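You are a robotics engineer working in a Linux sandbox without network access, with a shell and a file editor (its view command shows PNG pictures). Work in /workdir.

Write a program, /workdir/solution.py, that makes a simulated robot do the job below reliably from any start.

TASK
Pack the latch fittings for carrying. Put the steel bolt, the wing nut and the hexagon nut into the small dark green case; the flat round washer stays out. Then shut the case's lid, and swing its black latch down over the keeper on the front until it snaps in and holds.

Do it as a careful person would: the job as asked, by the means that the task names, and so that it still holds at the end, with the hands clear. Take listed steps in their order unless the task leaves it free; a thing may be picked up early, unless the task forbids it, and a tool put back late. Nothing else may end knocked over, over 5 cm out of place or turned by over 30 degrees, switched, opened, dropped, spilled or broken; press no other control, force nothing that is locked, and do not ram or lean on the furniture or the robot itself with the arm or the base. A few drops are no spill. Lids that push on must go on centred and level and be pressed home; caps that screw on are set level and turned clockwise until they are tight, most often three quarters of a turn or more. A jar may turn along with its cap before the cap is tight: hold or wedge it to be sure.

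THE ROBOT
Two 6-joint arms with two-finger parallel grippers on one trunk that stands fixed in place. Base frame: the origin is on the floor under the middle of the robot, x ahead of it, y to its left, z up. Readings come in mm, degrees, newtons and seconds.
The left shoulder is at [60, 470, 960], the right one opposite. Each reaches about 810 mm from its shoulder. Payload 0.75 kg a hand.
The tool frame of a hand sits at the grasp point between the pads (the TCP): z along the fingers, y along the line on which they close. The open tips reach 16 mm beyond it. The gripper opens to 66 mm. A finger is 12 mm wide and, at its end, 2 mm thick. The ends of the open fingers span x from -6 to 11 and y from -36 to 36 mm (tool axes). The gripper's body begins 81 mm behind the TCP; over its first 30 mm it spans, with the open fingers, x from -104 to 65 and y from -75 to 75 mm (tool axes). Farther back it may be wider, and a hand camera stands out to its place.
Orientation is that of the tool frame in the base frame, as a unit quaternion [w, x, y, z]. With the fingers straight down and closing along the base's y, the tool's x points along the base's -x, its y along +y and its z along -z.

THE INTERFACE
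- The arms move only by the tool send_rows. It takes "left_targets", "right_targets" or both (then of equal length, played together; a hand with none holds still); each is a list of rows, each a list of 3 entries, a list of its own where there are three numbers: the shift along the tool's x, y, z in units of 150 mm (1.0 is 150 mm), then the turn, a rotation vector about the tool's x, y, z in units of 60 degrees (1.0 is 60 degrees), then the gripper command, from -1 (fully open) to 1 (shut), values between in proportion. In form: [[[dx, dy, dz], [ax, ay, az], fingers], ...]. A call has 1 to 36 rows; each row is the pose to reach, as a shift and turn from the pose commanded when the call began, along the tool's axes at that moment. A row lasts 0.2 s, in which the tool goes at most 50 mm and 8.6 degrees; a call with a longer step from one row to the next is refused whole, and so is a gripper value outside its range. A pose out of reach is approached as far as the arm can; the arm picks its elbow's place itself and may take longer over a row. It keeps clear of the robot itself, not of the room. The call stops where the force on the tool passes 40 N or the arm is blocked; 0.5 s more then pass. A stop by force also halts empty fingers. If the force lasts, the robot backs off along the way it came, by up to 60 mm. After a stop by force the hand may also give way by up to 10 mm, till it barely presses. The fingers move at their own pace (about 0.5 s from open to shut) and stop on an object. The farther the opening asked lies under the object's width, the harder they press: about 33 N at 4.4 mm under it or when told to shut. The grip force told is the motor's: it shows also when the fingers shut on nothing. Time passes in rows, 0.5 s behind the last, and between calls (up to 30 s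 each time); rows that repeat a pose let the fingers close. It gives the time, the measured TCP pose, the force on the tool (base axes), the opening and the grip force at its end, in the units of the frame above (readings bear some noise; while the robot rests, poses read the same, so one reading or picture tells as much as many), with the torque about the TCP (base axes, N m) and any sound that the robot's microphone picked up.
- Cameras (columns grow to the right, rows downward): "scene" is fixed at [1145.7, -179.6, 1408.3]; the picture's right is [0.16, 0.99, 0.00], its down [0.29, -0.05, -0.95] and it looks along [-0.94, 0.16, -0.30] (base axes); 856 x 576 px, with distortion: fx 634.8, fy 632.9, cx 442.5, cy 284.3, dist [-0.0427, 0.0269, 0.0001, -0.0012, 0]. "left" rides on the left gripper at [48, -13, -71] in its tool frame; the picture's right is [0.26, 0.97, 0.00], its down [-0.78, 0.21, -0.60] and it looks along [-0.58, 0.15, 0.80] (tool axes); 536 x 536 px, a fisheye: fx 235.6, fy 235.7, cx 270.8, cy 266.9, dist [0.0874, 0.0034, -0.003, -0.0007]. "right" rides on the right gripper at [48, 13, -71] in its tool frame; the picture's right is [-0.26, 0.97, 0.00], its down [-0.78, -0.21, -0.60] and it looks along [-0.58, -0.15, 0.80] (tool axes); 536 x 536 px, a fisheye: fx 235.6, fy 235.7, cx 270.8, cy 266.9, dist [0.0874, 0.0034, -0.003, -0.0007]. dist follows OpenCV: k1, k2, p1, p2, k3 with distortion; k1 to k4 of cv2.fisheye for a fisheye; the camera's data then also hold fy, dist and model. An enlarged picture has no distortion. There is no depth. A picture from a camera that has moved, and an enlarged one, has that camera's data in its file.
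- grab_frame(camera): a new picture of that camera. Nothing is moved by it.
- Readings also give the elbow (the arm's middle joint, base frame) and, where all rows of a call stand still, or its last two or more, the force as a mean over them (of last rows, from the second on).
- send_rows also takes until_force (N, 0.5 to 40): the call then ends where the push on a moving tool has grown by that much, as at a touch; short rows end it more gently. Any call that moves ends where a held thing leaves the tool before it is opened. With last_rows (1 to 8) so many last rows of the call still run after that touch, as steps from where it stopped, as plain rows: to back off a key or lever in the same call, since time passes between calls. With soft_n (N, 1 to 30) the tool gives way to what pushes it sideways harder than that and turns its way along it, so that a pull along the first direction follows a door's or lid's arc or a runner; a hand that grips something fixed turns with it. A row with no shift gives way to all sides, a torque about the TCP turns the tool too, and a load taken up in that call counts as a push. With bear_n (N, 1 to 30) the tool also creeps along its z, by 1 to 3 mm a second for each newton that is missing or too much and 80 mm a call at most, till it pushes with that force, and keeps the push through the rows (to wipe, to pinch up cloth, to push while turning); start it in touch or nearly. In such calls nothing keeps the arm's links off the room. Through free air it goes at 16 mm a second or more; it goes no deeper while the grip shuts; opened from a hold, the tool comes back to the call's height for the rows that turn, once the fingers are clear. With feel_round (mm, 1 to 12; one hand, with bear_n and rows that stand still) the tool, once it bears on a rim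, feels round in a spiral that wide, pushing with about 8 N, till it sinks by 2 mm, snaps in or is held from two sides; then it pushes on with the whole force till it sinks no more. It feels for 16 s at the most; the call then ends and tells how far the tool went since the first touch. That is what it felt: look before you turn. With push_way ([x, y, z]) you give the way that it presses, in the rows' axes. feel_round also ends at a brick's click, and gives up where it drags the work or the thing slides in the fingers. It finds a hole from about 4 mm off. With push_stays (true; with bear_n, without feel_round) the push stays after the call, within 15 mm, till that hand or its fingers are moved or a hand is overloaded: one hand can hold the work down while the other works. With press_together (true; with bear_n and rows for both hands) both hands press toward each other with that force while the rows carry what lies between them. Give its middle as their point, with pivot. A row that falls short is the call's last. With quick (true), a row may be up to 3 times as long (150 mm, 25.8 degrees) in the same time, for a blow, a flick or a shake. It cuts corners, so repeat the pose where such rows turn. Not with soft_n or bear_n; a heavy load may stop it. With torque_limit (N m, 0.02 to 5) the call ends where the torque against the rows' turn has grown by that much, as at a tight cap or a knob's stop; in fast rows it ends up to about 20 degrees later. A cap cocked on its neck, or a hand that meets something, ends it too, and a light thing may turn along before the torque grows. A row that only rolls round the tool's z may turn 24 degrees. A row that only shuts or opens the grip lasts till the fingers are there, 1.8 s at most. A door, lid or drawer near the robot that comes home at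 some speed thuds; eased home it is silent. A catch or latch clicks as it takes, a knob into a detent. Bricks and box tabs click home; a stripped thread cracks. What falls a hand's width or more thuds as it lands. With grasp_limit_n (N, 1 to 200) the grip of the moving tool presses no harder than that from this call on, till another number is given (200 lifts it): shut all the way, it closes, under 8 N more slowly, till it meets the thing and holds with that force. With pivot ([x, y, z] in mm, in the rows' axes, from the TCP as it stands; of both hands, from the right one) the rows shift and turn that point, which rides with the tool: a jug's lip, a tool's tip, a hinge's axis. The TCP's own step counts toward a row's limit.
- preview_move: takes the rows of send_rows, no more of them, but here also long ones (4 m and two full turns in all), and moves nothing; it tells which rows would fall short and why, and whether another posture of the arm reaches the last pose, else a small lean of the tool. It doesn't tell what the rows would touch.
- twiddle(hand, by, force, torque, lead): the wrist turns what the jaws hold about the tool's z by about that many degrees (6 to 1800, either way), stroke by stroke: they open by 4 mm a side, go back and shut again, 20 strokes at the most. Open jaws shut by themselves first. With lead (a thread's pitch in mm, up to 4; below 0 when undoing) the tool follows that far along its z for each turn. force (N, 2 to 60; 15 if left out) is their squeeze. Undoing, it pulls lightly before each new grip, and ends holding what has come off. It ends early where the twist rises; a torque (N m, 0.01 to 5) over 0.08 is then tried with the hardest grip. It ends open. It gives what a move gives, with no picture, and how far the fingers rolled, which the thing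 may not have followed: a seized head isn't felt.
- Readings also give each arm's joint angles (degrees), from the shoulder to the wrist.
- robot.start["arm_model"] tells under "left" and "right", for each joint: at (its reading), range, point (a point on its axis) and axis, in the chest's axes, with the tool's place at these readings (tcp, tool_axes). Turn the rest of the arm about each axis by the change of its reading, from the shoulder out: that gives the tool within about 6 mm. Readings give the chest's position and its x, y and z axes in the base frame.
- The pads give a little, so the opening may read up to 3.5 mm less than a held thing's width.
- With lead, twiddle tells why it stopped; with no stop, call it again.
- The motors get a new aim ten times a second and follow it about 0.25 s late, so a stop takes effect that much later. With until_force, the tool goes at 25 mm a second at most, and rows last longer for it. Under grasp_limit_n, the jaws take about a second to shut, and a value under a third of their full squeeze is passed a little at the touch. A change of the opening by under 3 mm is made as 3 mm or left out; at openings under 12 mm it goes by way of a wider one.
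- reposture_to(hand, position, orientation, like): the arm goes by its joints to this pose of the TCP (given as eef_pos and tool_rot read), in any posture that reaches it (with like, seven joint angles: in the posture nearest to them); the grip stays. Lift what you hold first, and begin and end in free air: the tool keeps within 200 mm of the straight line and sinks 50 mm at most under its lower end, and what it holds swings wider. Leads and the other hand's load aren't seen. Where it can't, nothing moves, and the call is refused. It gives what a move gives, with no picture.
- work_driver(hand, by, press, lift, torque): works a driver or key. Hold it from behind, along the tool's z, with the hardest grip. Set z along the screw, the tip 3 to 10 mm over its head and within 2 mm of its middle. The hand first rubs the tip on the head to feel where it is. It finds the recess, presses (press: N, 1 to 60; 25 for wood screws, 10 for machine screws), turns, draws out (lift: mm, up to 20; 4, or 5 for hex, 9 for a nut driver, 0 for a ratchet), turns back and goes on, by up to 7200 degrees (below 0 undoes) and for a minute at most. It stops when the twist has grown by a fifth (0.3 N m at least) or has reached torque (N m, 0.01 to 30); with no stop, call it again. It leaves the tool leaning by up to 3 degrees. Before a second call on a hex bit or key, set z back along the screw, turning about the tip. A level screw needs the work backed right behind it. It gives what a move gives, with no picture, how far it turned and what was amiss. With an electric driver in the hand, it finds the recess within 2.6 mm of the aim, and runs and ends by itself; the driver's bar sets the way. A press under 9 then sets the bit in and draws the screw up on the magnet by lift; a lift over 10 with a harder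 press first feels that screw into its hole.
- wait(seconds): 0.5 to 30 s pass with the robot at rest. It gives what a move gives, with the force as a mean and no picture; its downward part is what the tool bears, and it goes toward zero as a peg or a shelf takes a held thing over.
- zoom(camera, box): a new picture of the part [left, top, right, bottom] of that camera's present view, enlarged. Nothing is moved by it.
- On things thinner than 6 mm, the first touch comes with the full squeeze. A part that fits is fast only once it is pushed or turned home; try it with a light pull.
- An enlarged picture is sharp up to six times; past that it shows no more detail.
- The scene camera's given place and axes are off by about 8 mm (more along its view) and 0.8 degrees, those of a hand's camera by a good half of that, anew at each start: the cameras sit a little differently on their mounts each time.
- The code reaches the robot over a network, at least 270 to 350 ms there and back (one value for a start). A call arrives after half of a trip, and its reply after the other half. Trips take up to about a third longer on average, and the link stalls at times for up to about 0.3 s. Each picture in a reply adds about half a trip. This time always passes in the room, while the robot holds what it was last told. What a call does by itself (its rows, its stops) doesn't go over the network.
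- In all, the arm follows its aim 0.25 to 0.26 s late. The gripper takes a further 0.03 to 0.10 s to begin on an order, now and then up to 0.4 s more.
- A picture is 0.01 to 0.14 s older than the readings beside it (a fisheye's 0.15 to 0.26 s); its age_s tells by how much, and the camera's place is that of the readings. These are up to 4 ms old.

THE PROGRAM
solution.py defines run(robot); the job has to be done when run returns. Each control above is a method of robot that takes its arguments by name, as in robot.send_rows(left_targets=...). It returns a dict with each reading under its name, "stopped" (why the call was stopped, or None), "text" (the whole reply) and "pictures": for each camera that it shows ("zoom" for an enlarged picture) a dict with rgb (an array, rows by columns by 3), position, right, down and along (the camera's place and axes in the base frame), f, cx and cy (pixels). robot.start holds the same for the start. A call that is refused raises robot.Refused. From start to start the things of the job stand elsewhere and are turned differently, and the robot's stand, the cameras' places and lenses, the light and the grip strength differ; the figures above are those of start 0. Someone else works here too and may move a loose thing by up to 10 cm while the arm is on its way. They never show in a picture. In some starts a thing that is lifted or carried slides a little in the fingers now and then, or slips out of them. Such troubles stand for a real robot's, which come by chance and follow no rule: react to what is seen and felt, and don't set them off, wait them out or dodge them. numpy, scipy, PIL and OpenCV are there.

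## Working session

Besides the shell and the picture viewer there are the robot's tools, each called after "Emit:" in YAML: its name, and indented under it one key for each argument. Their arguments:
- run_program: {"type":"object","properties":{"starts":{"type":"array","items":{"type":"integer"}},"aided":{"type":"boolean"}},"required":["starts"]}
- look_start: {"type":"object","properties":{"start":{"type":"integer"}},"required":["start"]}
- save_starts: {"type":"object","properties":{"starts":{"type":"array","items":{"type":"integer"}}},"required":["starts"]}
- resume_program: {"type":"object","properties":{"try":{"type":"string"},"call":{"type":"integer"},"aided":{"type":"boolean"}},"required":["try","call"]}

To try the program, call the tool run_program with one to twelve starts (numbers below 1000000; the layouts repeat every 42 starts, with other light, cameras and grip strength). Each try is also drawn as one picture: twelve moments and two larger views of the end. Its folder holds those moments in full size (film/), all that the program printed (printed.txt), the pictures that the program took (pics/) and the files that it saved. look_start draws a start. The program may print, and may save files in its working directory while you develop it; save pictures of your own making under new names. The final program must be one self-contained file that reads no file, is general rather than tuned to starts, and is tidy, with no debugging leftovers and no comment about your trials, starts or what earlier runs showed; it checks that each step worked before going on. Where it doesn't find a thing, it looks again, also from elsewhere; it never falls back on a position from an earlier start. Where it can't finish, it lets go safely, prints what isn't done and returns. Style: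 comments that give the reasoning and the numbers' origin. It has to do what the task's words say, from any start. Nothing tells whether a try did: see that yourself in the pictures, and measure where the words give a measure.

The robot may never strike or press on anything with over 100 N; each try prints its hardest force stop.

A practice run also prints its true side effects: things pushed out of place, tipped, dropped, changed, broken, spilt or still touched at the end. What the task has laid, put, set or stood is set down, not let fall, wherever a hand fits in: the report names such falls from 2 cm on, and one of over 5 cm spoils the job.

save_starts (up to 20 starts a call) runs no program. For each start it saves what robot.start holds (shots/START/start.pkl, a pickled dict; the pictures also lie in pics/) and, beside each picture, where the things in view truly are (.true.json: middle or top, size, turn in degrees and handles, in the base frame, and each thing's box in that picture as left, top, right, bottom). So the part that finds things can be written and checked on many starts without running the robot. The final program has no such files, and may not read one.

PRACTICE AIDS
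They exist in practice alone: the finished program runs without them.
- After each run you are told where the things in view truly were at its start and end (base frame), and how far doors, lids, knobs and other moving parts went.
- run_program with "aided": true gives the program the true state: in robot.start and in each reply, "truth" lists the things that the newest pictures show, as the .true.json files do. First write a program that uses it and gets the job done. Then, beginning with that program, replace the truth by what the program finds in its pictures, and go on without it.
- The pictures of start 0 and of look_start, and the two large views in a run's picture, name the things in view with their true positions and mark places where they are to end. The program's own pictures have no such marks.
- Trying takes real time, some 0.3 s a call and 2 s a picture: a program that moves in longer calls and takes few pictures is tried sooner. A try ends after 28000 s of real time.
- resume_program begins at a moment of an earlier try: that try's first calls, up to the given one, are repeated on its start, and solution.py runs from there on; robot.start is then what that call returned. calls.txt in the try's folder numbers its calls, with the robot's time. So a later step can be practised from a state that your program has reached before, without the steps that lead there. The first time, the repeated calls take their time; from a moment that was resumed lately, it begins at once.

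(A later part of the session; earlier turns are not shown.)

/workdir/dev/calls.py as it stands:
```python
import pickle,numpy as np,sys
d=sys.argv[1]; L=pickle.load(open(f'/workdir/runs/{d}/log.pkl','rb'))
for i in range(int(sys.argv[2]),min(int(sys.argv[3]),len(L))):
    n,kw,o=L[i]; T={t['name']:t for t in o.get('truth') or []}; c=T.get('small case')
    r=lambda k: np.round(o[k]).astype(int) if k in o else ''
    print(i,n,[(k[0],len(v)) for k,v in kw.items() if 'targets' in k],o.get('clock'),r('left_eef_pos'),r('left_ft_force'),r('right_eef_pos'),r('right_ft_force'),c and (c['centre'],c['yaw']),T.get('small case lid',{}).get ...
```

Emit:
run_program:
  starts: [2,5,6,7,11,12,14,15,16,18,20,24]
  aided: true

```text
start 2: the program ran to its end; ended at 349 s after 121 calls; force stops 0; side effects: none; picture: runs/033_start2/film.png
truly, at the start (base frame, mm): bolt middle [381.0, 296.0, 930.0], turned 17.0 degrees; small case middle [446.0, 53.0, 958.0], turned -89.0 degrees; wing nut middle [430.0, -155.0, 931.0], turned -53.0 degrees; nut middle [617.0, 192.0, 925.0], turned 163.0 degrees; small case lid middle [549.0, 55.0, 1054.0], turned to 105.0 degrees (shut 0.0, open 105.0); small case latch middle [567.0, 55.0, 1139.0], turned to 80.0 degrees (shut 0.0, open 80.0); glue spreader middle [575.0, 655.0, 1021.0], turned -65.0 degrees; used sanding disc middle [535.0, 505.0, 851.0], turned -90.0 degrees; grinder pad middle [535.0, 505.0, 844.0], turned to 0.0 degrees (shut 0.0, open 360.0); cut-off glue bottle middle [575.0, 655.0, 885.0], turned -90.0 degrees
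truly, at the end (base frame, mm): bolt middle [464.0, 52.0, 932.0], turned 1.0 degrees; small case middle [444.0, 38.0, 958.0], turned -87.0 degrees; wing nut middle [463.0, 25.0, 935.0], turned -170.0 degrees; nut middle [439.0, 29.0, 929.0], turned 2.0 degrees; small case lid middle [449.0, 39.0, 1015.0], turned to -0.0 degrees (shut 0.0, open 105.0); small case latch middle [376.0, 34.0, 987.0], turned to -0.0 degrees (shut 0.0, open 80.0); used sanding disc middle [535.0, 505.0, 851.0], turned -90.0 degrees
truly, parts that move: small case lid turns from 0 (shut) to 105 (open) degrees: 105 at the start, -0 to 105 on the way, -0 at the end; small case latch turns from 0 (shut) to 80 (open) degrees: 80 at the start, -0 to 80 on the way, -0 at the end; grinder pad turns from 0 (shut) to 360 (open) degrees: 0 at the start, 0 to 0 on the way, 0 at the end
['bolt', 'wing nut', 'nut'] ['click'] 122 32 669

start 5: the program ran to its end; ended at 318 s after 124 calls; force stops 0; side effects: none; picture: runs/033_start5/film.png
truly, at the start (base frame, mm): bolt middle [312.0, 253.0, 930.0], turned 85.0 degrees; small case middle [435.0, 0.0, 958.0], turned -90.0 degrees; wing nut middle [348.0, -149.0, 931.0], turned 19.0 degrees; nut middle [566.0, 186.0, 925.0], turned 56.0 degrees; small case lid middle [538.0, 0.0, 1054.0], turned to 105.0 degrees (shut 0.0, open 105.0); small case latch middle [556.0, 0.0, 1139.0], turned to 80.0 degrees (shut 0.0, open 80.0); glue spreader middle [575.0, 605.0, 1021.0], turned -65.0 degrees; used sanding disc middle [535.0, 455.0, 851.0], turned -90.0 degrees; grinder pad middle [535.0, 455.0, 844.0], turned to 0.0 degrees (shut 0.0, open 360.0); cut-off glue bottle middle [575.0, 605.0, 885.0], turned -90.0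 degrees; washer middle [500.0, -160.0, 922.0], turned -90.0 degrees; laminate chip middle [390.0, -315.0, 751.0], turned -30.0 degrees; laminate chip middle [475.0, 535.0, 751.0], turned -65.0 degrees
truly, at the end (base frame, mm): small case middle [444.0, -1.0, 958.0], turned -91.0 degrees; small case lid middle [449.0, -1.0, 1015.0], turned to -0.0 degrees (shut 0.0, open 105.0); small case latch middle [375.0, 0.0, 987.0], turned to -0.0 degrees (shut 0.0, open 80.0); used sanding disc middle [535.0, 455.0, 851.0], turned -90.0 degrees; grinder pad middle [535.0, 455.0, 844.0], turned to 0.0 degrees (shut 0.0, open 360.0); cut-off glue bottle middle [575.0, 605.0, 885.0], turned -90.0 degrees; washer middle [500.0, -160.0, 922.0], turned -90.0 degrees; laminate chip middle [390.0, -315.0, 751.0], turned -30.0 degrees
truly, parts that move: small case lid turns from 0 (shut) to 105 (open) degrees: 105 at the start, -0 to 105 on the way, -0 at the end; small case latch turns from 0 (shut) to 80 (open) degrees: 80 at the start, -0 to 80 on the way, -0 at the end; grinder pad turns from 0 (shut) to 360 (open) degrees: 0 at the start, 0 to 0 on the way, 0 at the end
['bolt', 'wing nut', 'nut'] ['click'] 125 45 636

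start 6: the program ran to its end; ended at 318 s after 114 calls; force stops 0; side effects: none; picture: runs/033_start6/film.png
truly, at the start (base frame, mm): bolt middle [398.0, 203.0, 930.0], turned 134.0 degrees; small case middle [421.0, 49.0, 958.0], turned -98.0 degrees; wing nut middle [378.0, -183.0, 931.0], turned -48.0 degrees; nut middle [340.0, 192.0, 925.0], turned 52.0 degrees; small case lid middle [523.0, 34.0, 1054.0], turned to 105.0 degrees (shut 0.0, open 105.0); small case latch middle [541.0, 31.0, 1139.0], turned to 80.0 degrees (shut 0.0, open 80.0); glue spreader middle [575.0, 655.0, 1021.0], turned -65.0 degrees; used sanding disc middle [535.0, 505.0, 851.0], turned -90.0 degrees; grinder pad middle [535.0, 505.0, 844.0], turned to 0.0 degrees (shut 0.0, open 360.0); cut-off glue bottle middle [575.0, 655.0, 885.0], turned -90.0 degrees
truly, at the end (base frame, mm): small case middle [426.0, 49.0, 958.0], turned -97.0 degrees; small case lid middle [431.0, 49.0, 1015.0], turned to -0.0 degrees (shut 0.0, open 105.0); small case latch middle [358.0, 58.0, 987.0], turned to -0.0 degrees (shut 0.0, open 80.0); glue spreader middle [575.0, 655.0, 1021.0], turned -65.0 degrees; cut-off glue bottle middle [575.0, 655.0, 885.0], turned -90.0 degrees
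truly, parts that move: small case lid turns from 0 (shut) to 105 (open) degrees: 105 at the start, -0 to 105 on the way, -0 at the end; small case latch turns from 0 (shut) to 80 (open) degrees: 80 at the start, -0 to 80 on the way, -0 at the end; grinder pad turns from 0 (shut) to 360 (open) degrees: 0 at the start, 0 to 0 on the way, 0 at the end
['bolt', 'wing nut', 'nut'] ['click'] 115 43 604

start 7: the program ran to its end; ended at 341 s after 124 calls; force stops 0; side effects: none; picture: runs/033_start7/film.png
truly, at the start (base frame, mm): bolt middle [463.0, 167.0, 930.0], turned -129.0 degrees; small case middle [401.0, 11.0, 958.0], turned -95.0 degrees; wing nut middle [510.0, -214.0, 931.0], turned -72.0 degrees; nut middle [412.0, 243.0, 925.0], turned -128.0 degrees; small case lid middle [504.0, 3.0, 1054.0], turned to 105.0 degrees (shut 0.0, open 105.0); small case latch middle [522.0, 1.0, 1139.0], turned to 80.0 degrees (shut 0.0, open 80.0); glue spreader middle [625.0, 605.0, 1021.0], turned -65.0 degrees; used sanding disc middle [585.0, 455.0, 851.0], turned -90.0 degrees; grinder pad middle [585.0, 455.0, 844.0], turned to 0.0 degrees (shut 0.0, open 360.0)
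truly, at the end (base frame, mm): bolt middle [424.0, 27.0, 934.0], turned -7.0 degrees; small case middle [406.0, 15.0, 958.0], turned -96.0 degrees; wing nut middle [434.0, 0.0, 935.0], turned -3.0 degrees; nut middle [399.0, 10.0, 933.0], turned -162.0 degrees; small case lid middle [411.0, 15.0, 1015.0], turned to -0.0 degrees (shut 0.0, open 105.0); small case latch middle [339.0, 22.0, 987.0], turned to -0.0 degrees (shut 0.0, open 80.0); glue spreader middle [625.0, 605.0, 1021.0], turned -65.0 degrees; used sanding disc middle [585.0, 455.0, 851.0], turned -90.0 degrees
truly, parts that move: small case lid turns from 0 (shut) to 105 (open) degrees: 105 at the start, -0 to 105 on the way, -0 at the end; small case latch turns from 0 (shut) to 80 (open) degrees: 80 at the start, -0 to 80 on the way, -0 at the end; grinder pad turns from 0 (shut) to 360 (open) degrees: 0 at the start, 0 to 0 on the way, 0 at the end
['bolt', 'wing nut', 'nut'] ['click'] 125 44 646

start 11: the program ran to its end; ended at 367 s after 124 calls; force stops 0; side effects: none; picture: runs/033_start11/film.png
truly, at the start (base frame, mm): bolt middle [433.0, 245.0, 930.0], turned -127.0 degrees; small case middle [450.0, 68.0, 958.0], turned -98.0 degrees; wing nut middle [531.0, -142.0, 931.0], turned -133.0 degrees; nut middle [423.0, 327.0, 925.0], turned -90.0 degrees; small case lid middle [552.0, 54.0, 1054.0], turned to 105.0 degrees (shut 0.0, open 105.0); small case latch middle [570.0, 51.0, 1139.0], turned to 80.0 degrees (shut 0.0, open 80.0); glue spreader middle [575.0, 655.0, 1021.0], turned -65.0 degrees; used sanding disc middle [535.0, 505.0, 851.0], turned -90.0 degrees; grinder pad middle [535.0, 505.0, 844.0], turned to 0.0 degrees (shut 0.0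, open 360.0); cut-off glue bottle middle [575.0, 655.0, 885.0], turned -90.0 degrees
truly, at the end (base frame, mm): bolt middle [449.0, 74.0, 933.0], turned 178.0 degrees; small case middle [447.0, 59.0, 958.0], turned -98.0 degrees; wing nut middle [449.0, 42.0, 935.0], turned 168.0 degrees; nut middle [491.0, 61.0, 929.0], turned 100.0 degrees; small case lid middle [452.0, 58.0, 1015.0], turned to -0.0 degrees (shut 0.0, open 105.0); small case latch middle [379.0, 68.0, 987.0], turned to -0.0 degrees (shut 0.0, open 80.0); glue spreader middle [575.0, 655.0, 1021.0], turned -65.0 degrees; used sanding disc middle [535.0, 505.0, 851.0], turned -90.0 degrees; cut-off glue bottle middle [575.0, 655.0, 885.0], turned -90.0 degrees
truly, parts that move: small case lid turns from 0 (shut) to 105 (open) degrees: 105 at the start, -0 to 105 on the way, -0 at the end; small case latch turns from 0 (shut) to 80 (open) degrees: 80 at the start, -0 to 80 on the way, -0 at the end; grinder pad turns from 0 (shut) to 360 (open) degrees: 0 at the start, 0 to 0 on the way, 0 at the end
['bolt', 'wing nut', 'nut'] ['click'] 125 32 693

start 12: the program ran to its end; ended at 350 s after 126 calls; force stops 0; side effects: none; picture: runs/033_start12/film.png
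truly, at the start (base frame, mm): bolt middle [363.0, 176.0, 930.0], turned 63.0 degrees; small case middle [428.0, -28.0, 958.0], turned -88.0 degrees; wing nut middle [536.0, -125.0, 931.0], turned -83.0 degrees; nut middle [547.0, 132.0, 925.0], turned -103.0 degrees; small case lid middle [531.0, -25.0, 1054.0], turned to 105.0 degrees (shut 0.0, open 105.0); small case latch middle [549.0, -25.0, 1139.0], turned to 80.0 degrees (shut 0.0, open 80.0); glue spreader middle [625.0, 605.0, 1021.0], turned -65.0 degrees; used sanding disc middle [585.0, 455.0, 851.0], turned -90.0 degrees; grinder pad middle [585.0, 455.0, 844.0], turned to 0.0 degrees (shut 0.0, open 360.0); cut-off glue bottle middle [625.0, 605.0, 885.0], turned -90.0 degrees
truly, at the end (base frame, mm): bolt middle [474.0, -48.0, 931.0], turned 90.0 degrees; small case middle [436.0, -24.0, 958.0], turned -88.0 degrees; nut middle [485.0, -23.0, 933.0], turned 95.0 degrees; small case lid middle [441.0, -23.0, 1015.0], turned to -0.0 degrees (shut 0.0, open 105.0); small case latch middle [368.0, -26.0, 987.0], turned to -0.0 degrees (shut 0.0, open 80.0); glue spreader middle [625.0, 605.0, 1021.0], turned -65.0 degrees; cut-off glue bottle middle [625.0, 605.0, 885.0], turned -90.0 degrees
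truly, parts that move: small case lid turns from 0 (shut) to 105 (open) degrees: 105 at the start, -0 to 105 on the way, -0 at the end; small case latch turns from 0 (shut) to 80 (open) degrees: 80 at the start, -0 to 80 on the way, -0 at the end; grinder pad turns from 0 (shut) to 360 (open) degrees: 0 at the start, 0 to 0 on the way, 0 at the end
['bolt', 'wing nut', 'nut'] ['click'] 127 45 650

start 14: the program ran to its end; ended at 313 s after 113 calls; force stops 0; side effects: none; picture: runs/033_start14/film.png
truly, at the start (base frame, mm): bolt middle [419.0, 256.0, 930.0], turned 81.0 degrees; small case middle [458.0, 74.0, 958.0], turned -90.0 degrees; wing nut middle [355.0, -145.0, 931.0], turned -136.0 degrees; nut middle [532.0, 271.0, 925.0], turned -179.0 degrees; small case lid middle [561.0, 73.0, 1054.0], turned to 105.0 degrees (shut 0.0, open 105.0); small case latch middle [579.0, 73.0, 1139.0], turned to 80.0 degrees (shut 0.0, open 80.0); glue spreader middle [625.0, 655.0, 1021.0], turned -65.0 degrees; used sanding disc middle [585.0, 505.0, 851.0], turned -90.0 degrees; grinder pad middle [585.0, 505.0, 844.0], turned to 0.0 degrees (shut 0.0, open 360.0)
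truly, at the end (base frame, mm): small case middle [466.0, 69.0, 958.0], turned -92.0 degrees; small case lid middle [471.0, 69.0, 1015.0], turned to -0.0 degrees (shut 0.0, open 105.0); small case latch middle [398.0, 72.0, 987.0], turned to -0.0 degrees (shut 0.0, open 80.0)
truly, parts that move: small case lid turns from 0 (shut) to 105 (open) degrees: 105 at the start, -0 to 105 on the way, -0 at the end; small case latch turns from 0 (shut) to 80 (open) degrees: 80 at the start, -0 to 80 on the way, -0 at the end; grinder pad turns from 0 (shut) to 360 (open) degrees: 0 at the start, 0 to 0 on the way, 0 at the end
['bolt', 'wing nut', 'nut'] ['click'] 114 40 590

start 15: the program ran to its end; ended at 370 s after 142 calls; force stops 0; side effects: none; picture: runs/033_start15/film.png
truly, at the start (base frame, mm): bolt middle [466.0, 230.0, 930.0], turned 106.0 degrees; small case middle [468.0, -6.0, 958.0], turned -81.0 degrees; wing nut middle [382.0, -240.0, 931.0], turned -121.0 degrees; nut middle [414.0, 150.0, 925.0], turned 25.0 degrees; small case lid middle [570.0, 10.0, 1054.0], turned to 105.0 degrees (shut 0.0, open 105.0); small case latch middle [588.0, 13.0, 1139.0], turned to 80.0 degrees (shut 0.0, open 80.0); glue spreader middle [575.0, 555.0, 1021.0], turned -65.0 degrees; used sanding disc middle [535.0, 405.0, 851.0], turned -90.0 degrees; grinder pad middle [535.0, 405.0, 844.0], turned to 0.0 degrees (shut 0.0, open 360.0); cut-off glue bottle middle [575.0, 555.0, 885.0], turned -90.0 degrees; washer middle [500.0, -210.0, 922.0], turned -90.0 degrees; laminate chip middle [390.0, -365.0, 751.0], turned -30.0 degrees; laminate chip middle [475.0, 485.0, 751.0], turned -65.0 degrees
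truly, at the end (base frame, mm): small case middle [461.0, -4.0, 958.0], turned -77.0 degrees; small case lid middle [466.0, -3.0, 1015.0], turned to -0.0 degrees (shut 0.0, open 105.0); small case latch middle [394.0, -19.0, 987.0], turned to -0.0 degrees (shut 0.0, open 80.0); used sanding disc middle [535.0, 405.0, 851.0], turned -90.0 degrees; grinder pad middle [535.0, 405.0, 844.0], turned to 0.0 degrees (shut 0.0, open 360.0); washer middle [500.0, -210.0, 922.0], turned -90.0 degrees; cut-off glue bottle middle [575.0, 555.0, 885.0], turned -90.0 degrees; laminate chip middle [390.0, -365.0, 751.0], turned -30.0 degrees
truly, parts that move: small case lid turns from 0 (shut) to 105 (open) degrees: 105 at the start, -0 to 105 on the way, -0 at the end; small case latch turns from 0 (shut) to 80 (open) degrees: 80 at the start, -0 to 80 on the way, -0 at the end; grinder pad turns from 0 (shut) to 360 (open) degrees: 0 at the start, 0 to 0 on the way, 0 at the end
['bolt', 'wing nut', 'nut'] ['click'] 143 54 717

start 16: the program ran to its end; ended at 314 s after 107 calls; force stops 0; side effects: none; picture: runs/033_start16/film.png
truly, at the start (base frame, mm): bolt middle [337.0, 265.0, 930.0], turned 176.0 degrees; small case middle [359.0, 15.0, 958.0], turned -84.0 degrees; wing nut middle [479.0, -172.0, 931.0], turned 30.0 degrees; nut middle [547.0, 170.0, 925.0], turned -71.0 degrees; small case lid middle [461.0, 25.0, 1054.0], turned to 105.0 degrees (shut 0.0, open 105.0); small case latch middle [480.0, 27.0, 1139.0], turned to 80.0 degrees (shut 0.0, open 80.0); glue spreader middle [575.0, 655.0, 1021.0], turned -65.0 degrees; used sanding disc middle [535.0, 505.0, 851.0], turned -90.0 degrees; grinder pad middle [535.0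, 505.0, 844.0], turned to 0.0 degrees (shut 0.0, open 360.0); cut-off glue bottle middle [575.0, 655.0, 885.0], turned -90.0 degrees
truly, at the end (base frame, mm): bolt middle [369.0, 32.0, 934.0], turned 5.0 degrees; small case middle [366.0, 12.0, 958.0], turned -84.0 degrees; wing nut middle [391.0, 4.0, 935.0], turned -169.0 degrees; nut middle [359.0, 6.0, 929.0], turned -176.0 degrees; small case lid middle [371.0, 12.0, 1015.0], turned to -0.0 degrees (shut 0.0, open 105.0); small case latch middle [298.0, 5.0, 987.0], turned to -0.0 degrees (shut 0.0, open 80.0)
truly, parts that move: small case lid turns from 0 (shut) to 105 (open) degrees: 105 at the start, -0 to 105 on the way, -0 at the end; small case latch turns from 0 (shut) to 80 (open) degrees: 80 at the start, -0 to 80 on the way, -0 at the end; grinder pad turns from 0 (shut) to 360 (open) degrees: 0 at the start, 0 to 0 on the way, 0 at the end
['bolt', 'wing nut', 'nut'] ['click'] 108 30 602

start 18: the program ran to its end; ended at 405 s after 143 calls; force stops 0; side effects: none; picture: runs/033_start18/film.png
truly, at the start (base frame, mm): bolt middle [463.0, 277.0, 930.0], turned -71.0 degrees; small case middle [451.0, 28.0, 958.0], turned -91.0 degrees; wing nut middle [408.0, -185.0, 931.0], turned -64.0 degrees; nut middle [522.0, 283.0, 925.0], turned 97.0 degrees; small case lid middle [554.0, 26.0, 1054.0], turned to 105.0 degrees (shut 0.0, open 105.0); small case latch middle [572.0, 26.0, 1139.0], turned to 80.0 degrees (shut 0.0, open 80.0); glue spreader middle [625.0, 605.0, 1021.0], turned -65.0 degrees; used sanding disc middle [585.0, 455.0, 851.0], turned -90.0 degrees; grinder pad middle [585.0, 455.0, 844.0], turned to 0.0 degrees (shut 0.0, open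 360.0); cut-off glue bottle middle [625.0, 605.0, 885.0], turned -90.0 degrees
truly, at the end (base frame, mm): small case middle [453.0, 19.0, 958.0], turned -95.0 degrees; small case lid middle [458.0, 19.0, 1015.0], turned to -0.0 degrees (shut 0.0, open 105.0); small case latch middle [385.0, 25.0, 987.0], turned to -0.0 degrees (shut 0.0, open 80.0); glue spreader middle [625.0, 605.0, 1021.0], turned -65.0 degrees; used sanding disc middle [585.0, 455.0, 851.0], turned -90.0 degrees; grinder pad middle [585.0, 455.0, 844.0], turned to 0.0 degrees (shut 0.0, open 360.0)
truly, parts that move: small case lid turns from 0 (shut) to 105 (open) degrees: 105 at the start, -0 to 105 on the way, -0 at the end; small case latch turns from 0 (shut) to 80 (open) degrees: 80 at the start, -0 to 80 on the way, -0 at the end; grinder pad turns from 0 (shut) to 360 (open) degrees: 0 at the start, 0 to 0 on the way, 0 at the end
['bolt', 'wing nut', 'nut'] ['click'] 144 47 747

start 20: the program ran to its end; ended at 404 s after 147 calls; force stops 0; side effects: none; picture: runs/033_start20/film.png
truly, at the start (base frame, mm): bolt middle [391.0, 220.0, 930.0], turned 55.0 degrees; small case middle [451.0, -17.0, 958.0], turned -88.0 degrees; wing nut middle [315.0, -251.0, 931.0], turned 131.0 degrees; nut middle [545.0, 120.0, 925.0], turned -146.0 degrees; small case lid middle [554.0, -13.0, 1054.0], turned to 105.0 degrees (shut 0.0, open 105.0); small case latch middle [572.0, -13.0, 1139.0], turned to 80.0 degrees (shut 0.0, open 80.0); glue spreader middle [575.0, 555.0, 1021.0], turned -65.0 degrees; used sanding disc middle [535.0, 405.0, 851.0], turned -90.0 degrees; grinder pad middle [535.0, 405.0, 844.0], turned to 0.0 degrees (shut 0.0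, open 360.0); cut-off glue bottle middle [575.0, 555.0, 885.0], turned -90.0 degrees; washer middle [500.0, -210.0, 922.0], turned -90.0 degrees; laminate chip middle [390.0, -365.0, 751.0], turned -30.0 degrees; laminate chip middle [475.0, 485.0, 751.0], turned -65.0 degrees
truly, at the end (base frame, mm): small case middle [439.0, -14.0, 958.0], turned -85.0 degrees; small case lid middle [444.0, -14.0, 1015.0], turned to -0.0 degrees (shut 0.0, open 105.0); small case latch middle [371.0, -20.0, 987.0], turned to -0.0 degrees (shut 0.0, open 80.0); washer middle [500.0, -210.0, 922.0], turned -90.0 degrees; laminate chip middle [390.0, -365.0, 751.0], turned -30.0 degrees
truly, parts that move: small case lid turns from 0 (shut) to 105 (open) degrees: 105 at the start, -0 to 105 on the way, -0 at the end; small case latch turns from 0 (shut) to 80 (open) degrees: 80 at the start, -0 to 80 on the way, -0 at the end; grinder pad turns from 0 (shut) to 360 (open) degrees: 0 at the start, 0 to 0 on the way, 0 at the end
['bolt', 'wing nut', 'nut'] ['click'] 148 48 776

start 24: the program ran to its end; ended at 419 s after 156 calls; force stops 1, the hardest at 40 N; side effects: none; picture: runs/033_start24/film.png
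truly, at the start (base frame, mm): bolt middle [516.0, 244.0, 930.0], turned -101.0 degrees; small case middle [480.0, 56.0, 958.0], turned -98.0 degrees; wing nut middle [419.0, -138.0, 931.0], turned -149.0 degrees; nut middle [575.0, 203.0, 925.0], turned -160.0 degrees; small case lid middle [582.0, 41.0, 1054.0], turned to 105.0 degrees (shut 0.0, open 105.0); small case latch middle [600.0, 38.0, 1139.0], turned to 80.0 degrees (shut 0.0, open 80.0); glue spreader middle [575.0, 655.0, 1021.0], turned -65.0 degrees; used sanding disc middle [535.0, 505.0, 851.0], turned -90.0 degrees; grinder pad middle [535.0, 505.0, 844.0], turned to 0.0 degrees (shut 0.0, open 360.0); cut-off glue bottle middle [575.0, 655.0, 885.0], turned -90.0 degrees
truly, at the end (base frame, mm): bolt middle [515.0, 44.0, 932.0], turned -18.0 degrees; small case middle [490.0, 44.0, 958.0], turned -105.0 degrees; nut middle [491.0, 46.0, 944.0], turned -151.0 degrees; small case lid middle [495.0, 43.0, 1015.0], turned to -0.0 degrees (shut 0.0, open 105.0); small case latch middle [424.0, 61.0, 987.0], turned to -0.0 degrees (shut 0.0, open 80.0); glue spreader middle [575.0, 655.0, 1021.0], turned -65.0 degrees; used sanding disc middle [535.0, 505.0, 851.0], turned -90.0 degrees; grinder pad middle [535.0, 505.0, 844.0], turned to 0.0 degrees (shut 0.0, open 360.0); cut-off glue bottle middle [575.0, 655.0, 885.0], turned -90.0 degrees
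truly, parts that move: small case lid turns from 0 (shut) to 105 (open) degrees: 105 at the start, -0 to 105 on the way, -0 at the end; small case latch turns from 0 (shut) to 80 (open) degrees: 80 at the start, -0 to 80 on the way, -0 at the end; grinder pad turns from 0 (shut) to 360 (open) degrees: 0 at the start, 0 to 0 on the way, 0 at the end
['bolt', 'wing nut', 'nut'] ['click'] 157 48 774
```

```bash
cd /workdir && python dev/verdict.py 033; grep -H "REPLY\|UNFINISHED\|DROPPED\|Traceback" runs/033_*/notes.txt | cut -c1-220
```

```text
start11 IN [(0, 15, 12), (4, -16, 14), (43, 8, 8)] case moved 9 0 washer 0 slides 2 drops 0 sweeps 1 latch 1 thud 0 exam 12 calls 125
start12 IN [(37, -25, 10), (6, 31, 9), (49, 0, 12)] case moved 9 0 washer 0 slides 0 drops 0 sweeps 1 latch 1 thud 0 exam 27 calls 127
start14 IN [(-15, 10, 12), (31, -18, 9), (0, -11, 8)] case moved 9 -2 washer 0 slides 0 drops 0 sweeps 1 latch 1 thud 0 exam 22 calls 114
start15 IN [(37, 23, 10), (33, -46, 9), (31, 14, 14)] case moved 7 4 washer 0 slides 2 drops 0 sweeps 1 latch 1 thud 0 exam 31 calls 143
start16 IN [(5, 19, 13), (24, -10, 14), (-7, -5, 8)] case moved 8 0 washer 0 slides 0 drops 0 sweeps 1 latch 1 thud 0 exam 13 calls 108
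start18 IN [(23, 10, 11), (18, -20, 14), (2, -10, 12)] case moved 9 -4 washer 1 slides 2 drops 0 sweeps 1 latch 1 thud 0 exam 25 calls 144
start2 IN [(20, 12, 11), (18, -13, 14), (-5, -8, 8)] case moved 15 2 washer 0 slides 2 drops 0 sweeps 1 latch 1 thud 0 exam 12 calls 122
start20 IN [(6, 12, 13), (20, -16, 14), (7, -1, 12)] case moved 12 3 washer 0 slides 2 drops 0 sweeps 1 latch 1 thud 0 exam 26 calls 148
start24 IN [(24, 6, 11), (22, -11, 14), (0, 2, 23)] case moved 16 -7 washer 0 slides 2 drops 0 sweeps 1 latch 1 thud 0 exam 26 calls 157
start5 IN [(19, 22, 10), (26, -19, 14), (6, 7, 12)] case moved 9 -1 washer 0 slides 0 drops 0 sweeps 1 latch 1 thud 0 exam 27 calls 125
start6 IN [(15, 33, 12), (34, -7, 15), (7, 4, 8)] case moved 5 1 washer 0 slides 0 drops 0 sweeps 1 latch 1 thud 0 exam 25 calls 115
start7 IN [(16, 13, 13), (29, -11, 14), (-6, -5, 12)] case moved 6 -1 washer 0 slides 0 drops 0 sweeps 1 latch 1 thud 0 exam 24 calls 125
runs/033_start11/notes.txt:[118 p32]    REPLY None ['heard: click']
runs/033_start12/notes.txt:[120 p45]    REPLY None ['heard: click']
runs/033_start14/notes.txt:[107 p40]    REPLY None ['heard: click']
runs/033_start15/notes.txt:[136 p54]    REPLY None ['heard: click']
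runs/033_start16/notes.txt:[101 p30]    REPLY None ['heard: click']
runs/033_start18/notes.txt:[137 p47]    REPLY None ['heard: click']
runs/033_start2/notes.txt:[115 p32]    REPLY None ['heard: click']
runs/033_start20/notes.txt:[141 p48]    REPLY None ['heard: click']
runs/033_start24/notes.txt:[58 p21]    REPLY stopped in row 2 (right hand): the force on the tool passed its limit at 40 N (the readings are from after the stop); the commanded pose is now the measured one []
runs/033_start24/notes.txt:[150 p48]    REPLY None ['heard: click']
runs/033_start5/notes.txt:[118 p45]    REPLY None ['heard: click']
runs/033_start6/notes.txt:[108 p43]    REPLY None ['heard: click']
runs/033_start7/notes.txt:[118 p44]    REPLY None ['heard: click']
```

```bash
cd /workdir && grep -v "examine\|\] case" runs/033_start24/notes.txt | cut -c1-230 | head -70; python dev/calls.py 033_start24 54 64 2>/dev/null | cut -c1-250
```

```text
[13 p10] mount right [ 4.4  0.1  0.  -0.1 -0.5  0.1] 182 182
[21 p15] mount left [ 1.4 -0.7  5.2  0.1 -0.4 -0.2] 170 182
[21 p15] grasp bolt left 1.6 [81.8  0.3 -0. ] 52 34
[25 p16]   touch 5 [ 0.4 -1.3 -6.8] 6.8
[26 p16] gripped bolt 8.3
[27 p16] placing 1.5 [31.3  6.1 15.4 99. ] [12.1 15.2 -1.2]
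[30 p17]    TRUE bolt [516.0, 244.0, 930.0] -> [496.0, 73.0, 1023.0] -11.0 15
[32 p17]   down [-1.4 -1.6  1.4] 8.4
[33 p17] packed bolt
[34 p17] grasp wing nut left 9.2 [-18.8 -44.4 -16.4] 14 10
[37 p18]    TRUE bolt [496.0, 73.0, 1023.0] -> [504.0, 61.0, 932.0] -12.0 60
[40 p18] wall 3.4 [-45.  -78.9  -3.8] [ 1.1  0.5 -0. ]
[44 p19]    TRUE bolt [504.0, 61.0, 932.0] -> [461.0, -17.0, 932.0] -17.0 60
[44 p19]    TRUE small case [480.0, 56.0, 958.0] -> [436.0, -20.0, 958.0] -102.0 0
[44 p19] slid [-43.3 -75.7  -4. ]
[44 p19] grasp wing nut right 1.9 [ 34.6 -20.3   5.5] 71 12
[50 p20]   touch 5 [-0.7  0.4 -2.9] 3.0
[52 p20]   touch 5 [-2.1 -0.9 -1.9] 2.5
[53 p20] gripped wing nut 11.8
[54 p20] placing 2.8 [27.1  5.2 18.1  1. ] [ 10.9  -9.2 178.3]
[56 p21]    TRUE wing nut [419.0, -138.0, 931.0] -> [433.0, -28.0, 1028.0] -14.0 35
[58 p21]    REPLY stopped in row 2 (right hand): the force on the tool passed its limit at 40 N (the readings are from after the stop); the commanded pose is now the measured one []
[60 p21]   down [ 0.  -0.7  2.7] 11.5
[61 p21] packed wing nut
[62 p21] grasp nut left 4.1 [-37.4 -12.    0.1] 40 32
[66 p22]    TRUE wing nut [433.0, -28.0, 1028.0] -> [455.0, -33.0, 935.0] -32.0 0
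[70 p22]   touch 5 [-2.7  0.6 -1. ] 1.6
[71 p22] gripped nut 15.3
[72 p22] placing 5.6 [26.3  4.3 21.8 -7.6] [ 2.   3.9 55. ]
[74 p23]    TRUE nut [575.0, 203.0, 925.0] -> [434.0, -6.0, 1020.0] -137.0 11
[81 p23]   down [ 0.6  1.3 -1.4] 15.3
[82 p23] packed nut
[86 p24]    TRUE nut [434.0, -6.0, 1020.0] -> [437.0, -15.0, 946.0] -141.0 10
[87 p25] inside [('wing nut', False, 6.4, array([22.1, -9.4])), ('bolt', False, 4.8, array([16.9,  7.4]))]
[114 p41] wall 3.4 [37.7 66.1  3.4] [ 4.1  3.  -7.3]
[118 p42]    TRUE bolt [461.0, -18.0, 932.0] -> [496.0, 49.0, 932.0] -14.0 60
[118 p42]    TRUE small case [436.0, -20.0, 958.0] -> [471.0, 48.0, 958.0] -101.0 0
[118 p42]    TRUE wing nut [456.0, -34.0, 935.0] -> [491.0, 32.0, 935.0] -28.0 0
[118 p42]    TRUE nut [437.0, -15.0, 946.0] -> [472.0, 50.0, 944.0] -146.0 24
[118 p42] slid [-10.6  -8.5  -2.7]
[118 p42] sweep left 0.7 37 14 [ 15.2   6.6 -17.2  37.9]
[131 p45] latch right [(0.2, 34, 6), (0.0, 56, 12)]
[147 p48]   squeeze 0 (array([-71.,   0.,  46.]), array([  3., -11.,  -0.])) (array([61., -4., 79.]), array([-25., -16.,   1.])) [480.0, 47.0, 958.0] -102.0 t0 lid -0.0 latch 5.4
[148 p48]   squeeze 5 (array([-69.,   3.,  44.]), array([  2., -14.,  -2.])) (array([60., -3., 78.]), array([-19., -15.,   3.])) [481.0, 47.0, 958.0] -102.0 t0 lid -0.0 latch 4.7
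[149 p48]   squeeze 10 (array([-68.,   5.,  44.]), array([ -2., -14.,  -3.])) (array([61., -2., 78.]), array([-13., -16.,   4.])) [482.0, 48.0, 958.0] -102.0 t0 lid -0.0 latch 3.7
[150 p48]    REPLY None ['heard: click']
[150 p48]   squeeze 15 (array([-67.,   9.,  41.]), array([ -4., -15.,  -3.])) (array([58.,  1., 78.]), array([-11., -19.,   4.])) [481.0, 52.0, 958.0] -102.0 t0 lid -0.0 latch -0.0
[151 p48]   released (array([-65.,  11.,  42.]), array([ 0., -7., -2.])) (array([61.,  0., 77.]), array([-14.,  -8.,   2.])) [484.0, 51.0, 958.0] -103.0 t0 lid -0.0 latch -0.0
54 send_rows [('r', 6)] 150.5 [ 296  470 1154] [11 -2  8] [ 410 -163  980] [-2  0 -9] ([436.0, -20.0, 958.0], -102.0) 105.0 80.0  
55 send_rows [('r', 34)] 160.9 [ 296  470 1154] [11 -2  8] [ 430  -39 1032] [0 0 4] ([436.0, -20.0, 958.0], -102.0) 105.0 80.0  
56 grab_frame [] None     ([436.0, -20.0, 958.0], -102.0) 105.0 80.0  
57 send_rows [('r', 2)] 162.9 [ 296  470 1154] [10 -1  7] [ 433  -43 1027] [23 30 11] ([436.0, -20.0, 958.0], -102.0) 105.0 80.0  
58 send_rows [('r', 2)] 164.7 [ 296  470 1154] [5 0 4] [ 433  -44 1032] [12 16  9] ([436.0, -20.0, 958.0], -102.0) 105.0 80.0  stopped in row 2 (right hand): the force on the tool passed its limit at 40 N (the readings are from after the stop); the c
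59 send_rows [('r', 8)] 167.2 [ 296  470 1154] [2 0 4] [443 -44 963] [3 6 8] ([436.0, -20.0, 958.0], -102.0) 105.0 80.0  
60 send_rows [('r', 2)] 168.5 [ 296  470 1154] [3 0 5] [443 -44 957] [2 1 5] ([436.0, -20.0, 958.0], -102.0) 105.0 80.0  
61 send_rows [('r', 3)] 170.1 [ 296  470 1154] [3 0 4] [442 -44 955] [ -9 -12  -2] ([436.0, -20.0, 958.0], -102.0) 105.0 80.0  
62 send_rows [('r', 8)] 172.7 [ 296  470 1154] [3 0 4] [ 433  -46 1031] [-21 -27 -12] ([436.0, -20.0, 958.0], -102.0) 105.0 80.0  
63 send_rows [('r', 30)] 181.6 [ 296  470 1154] [ 3 -1  5] [ 337 -449 1161] [15  3 10] ([436.0, -20.0, 958.0], -102.0) 105.0 80.0  
```

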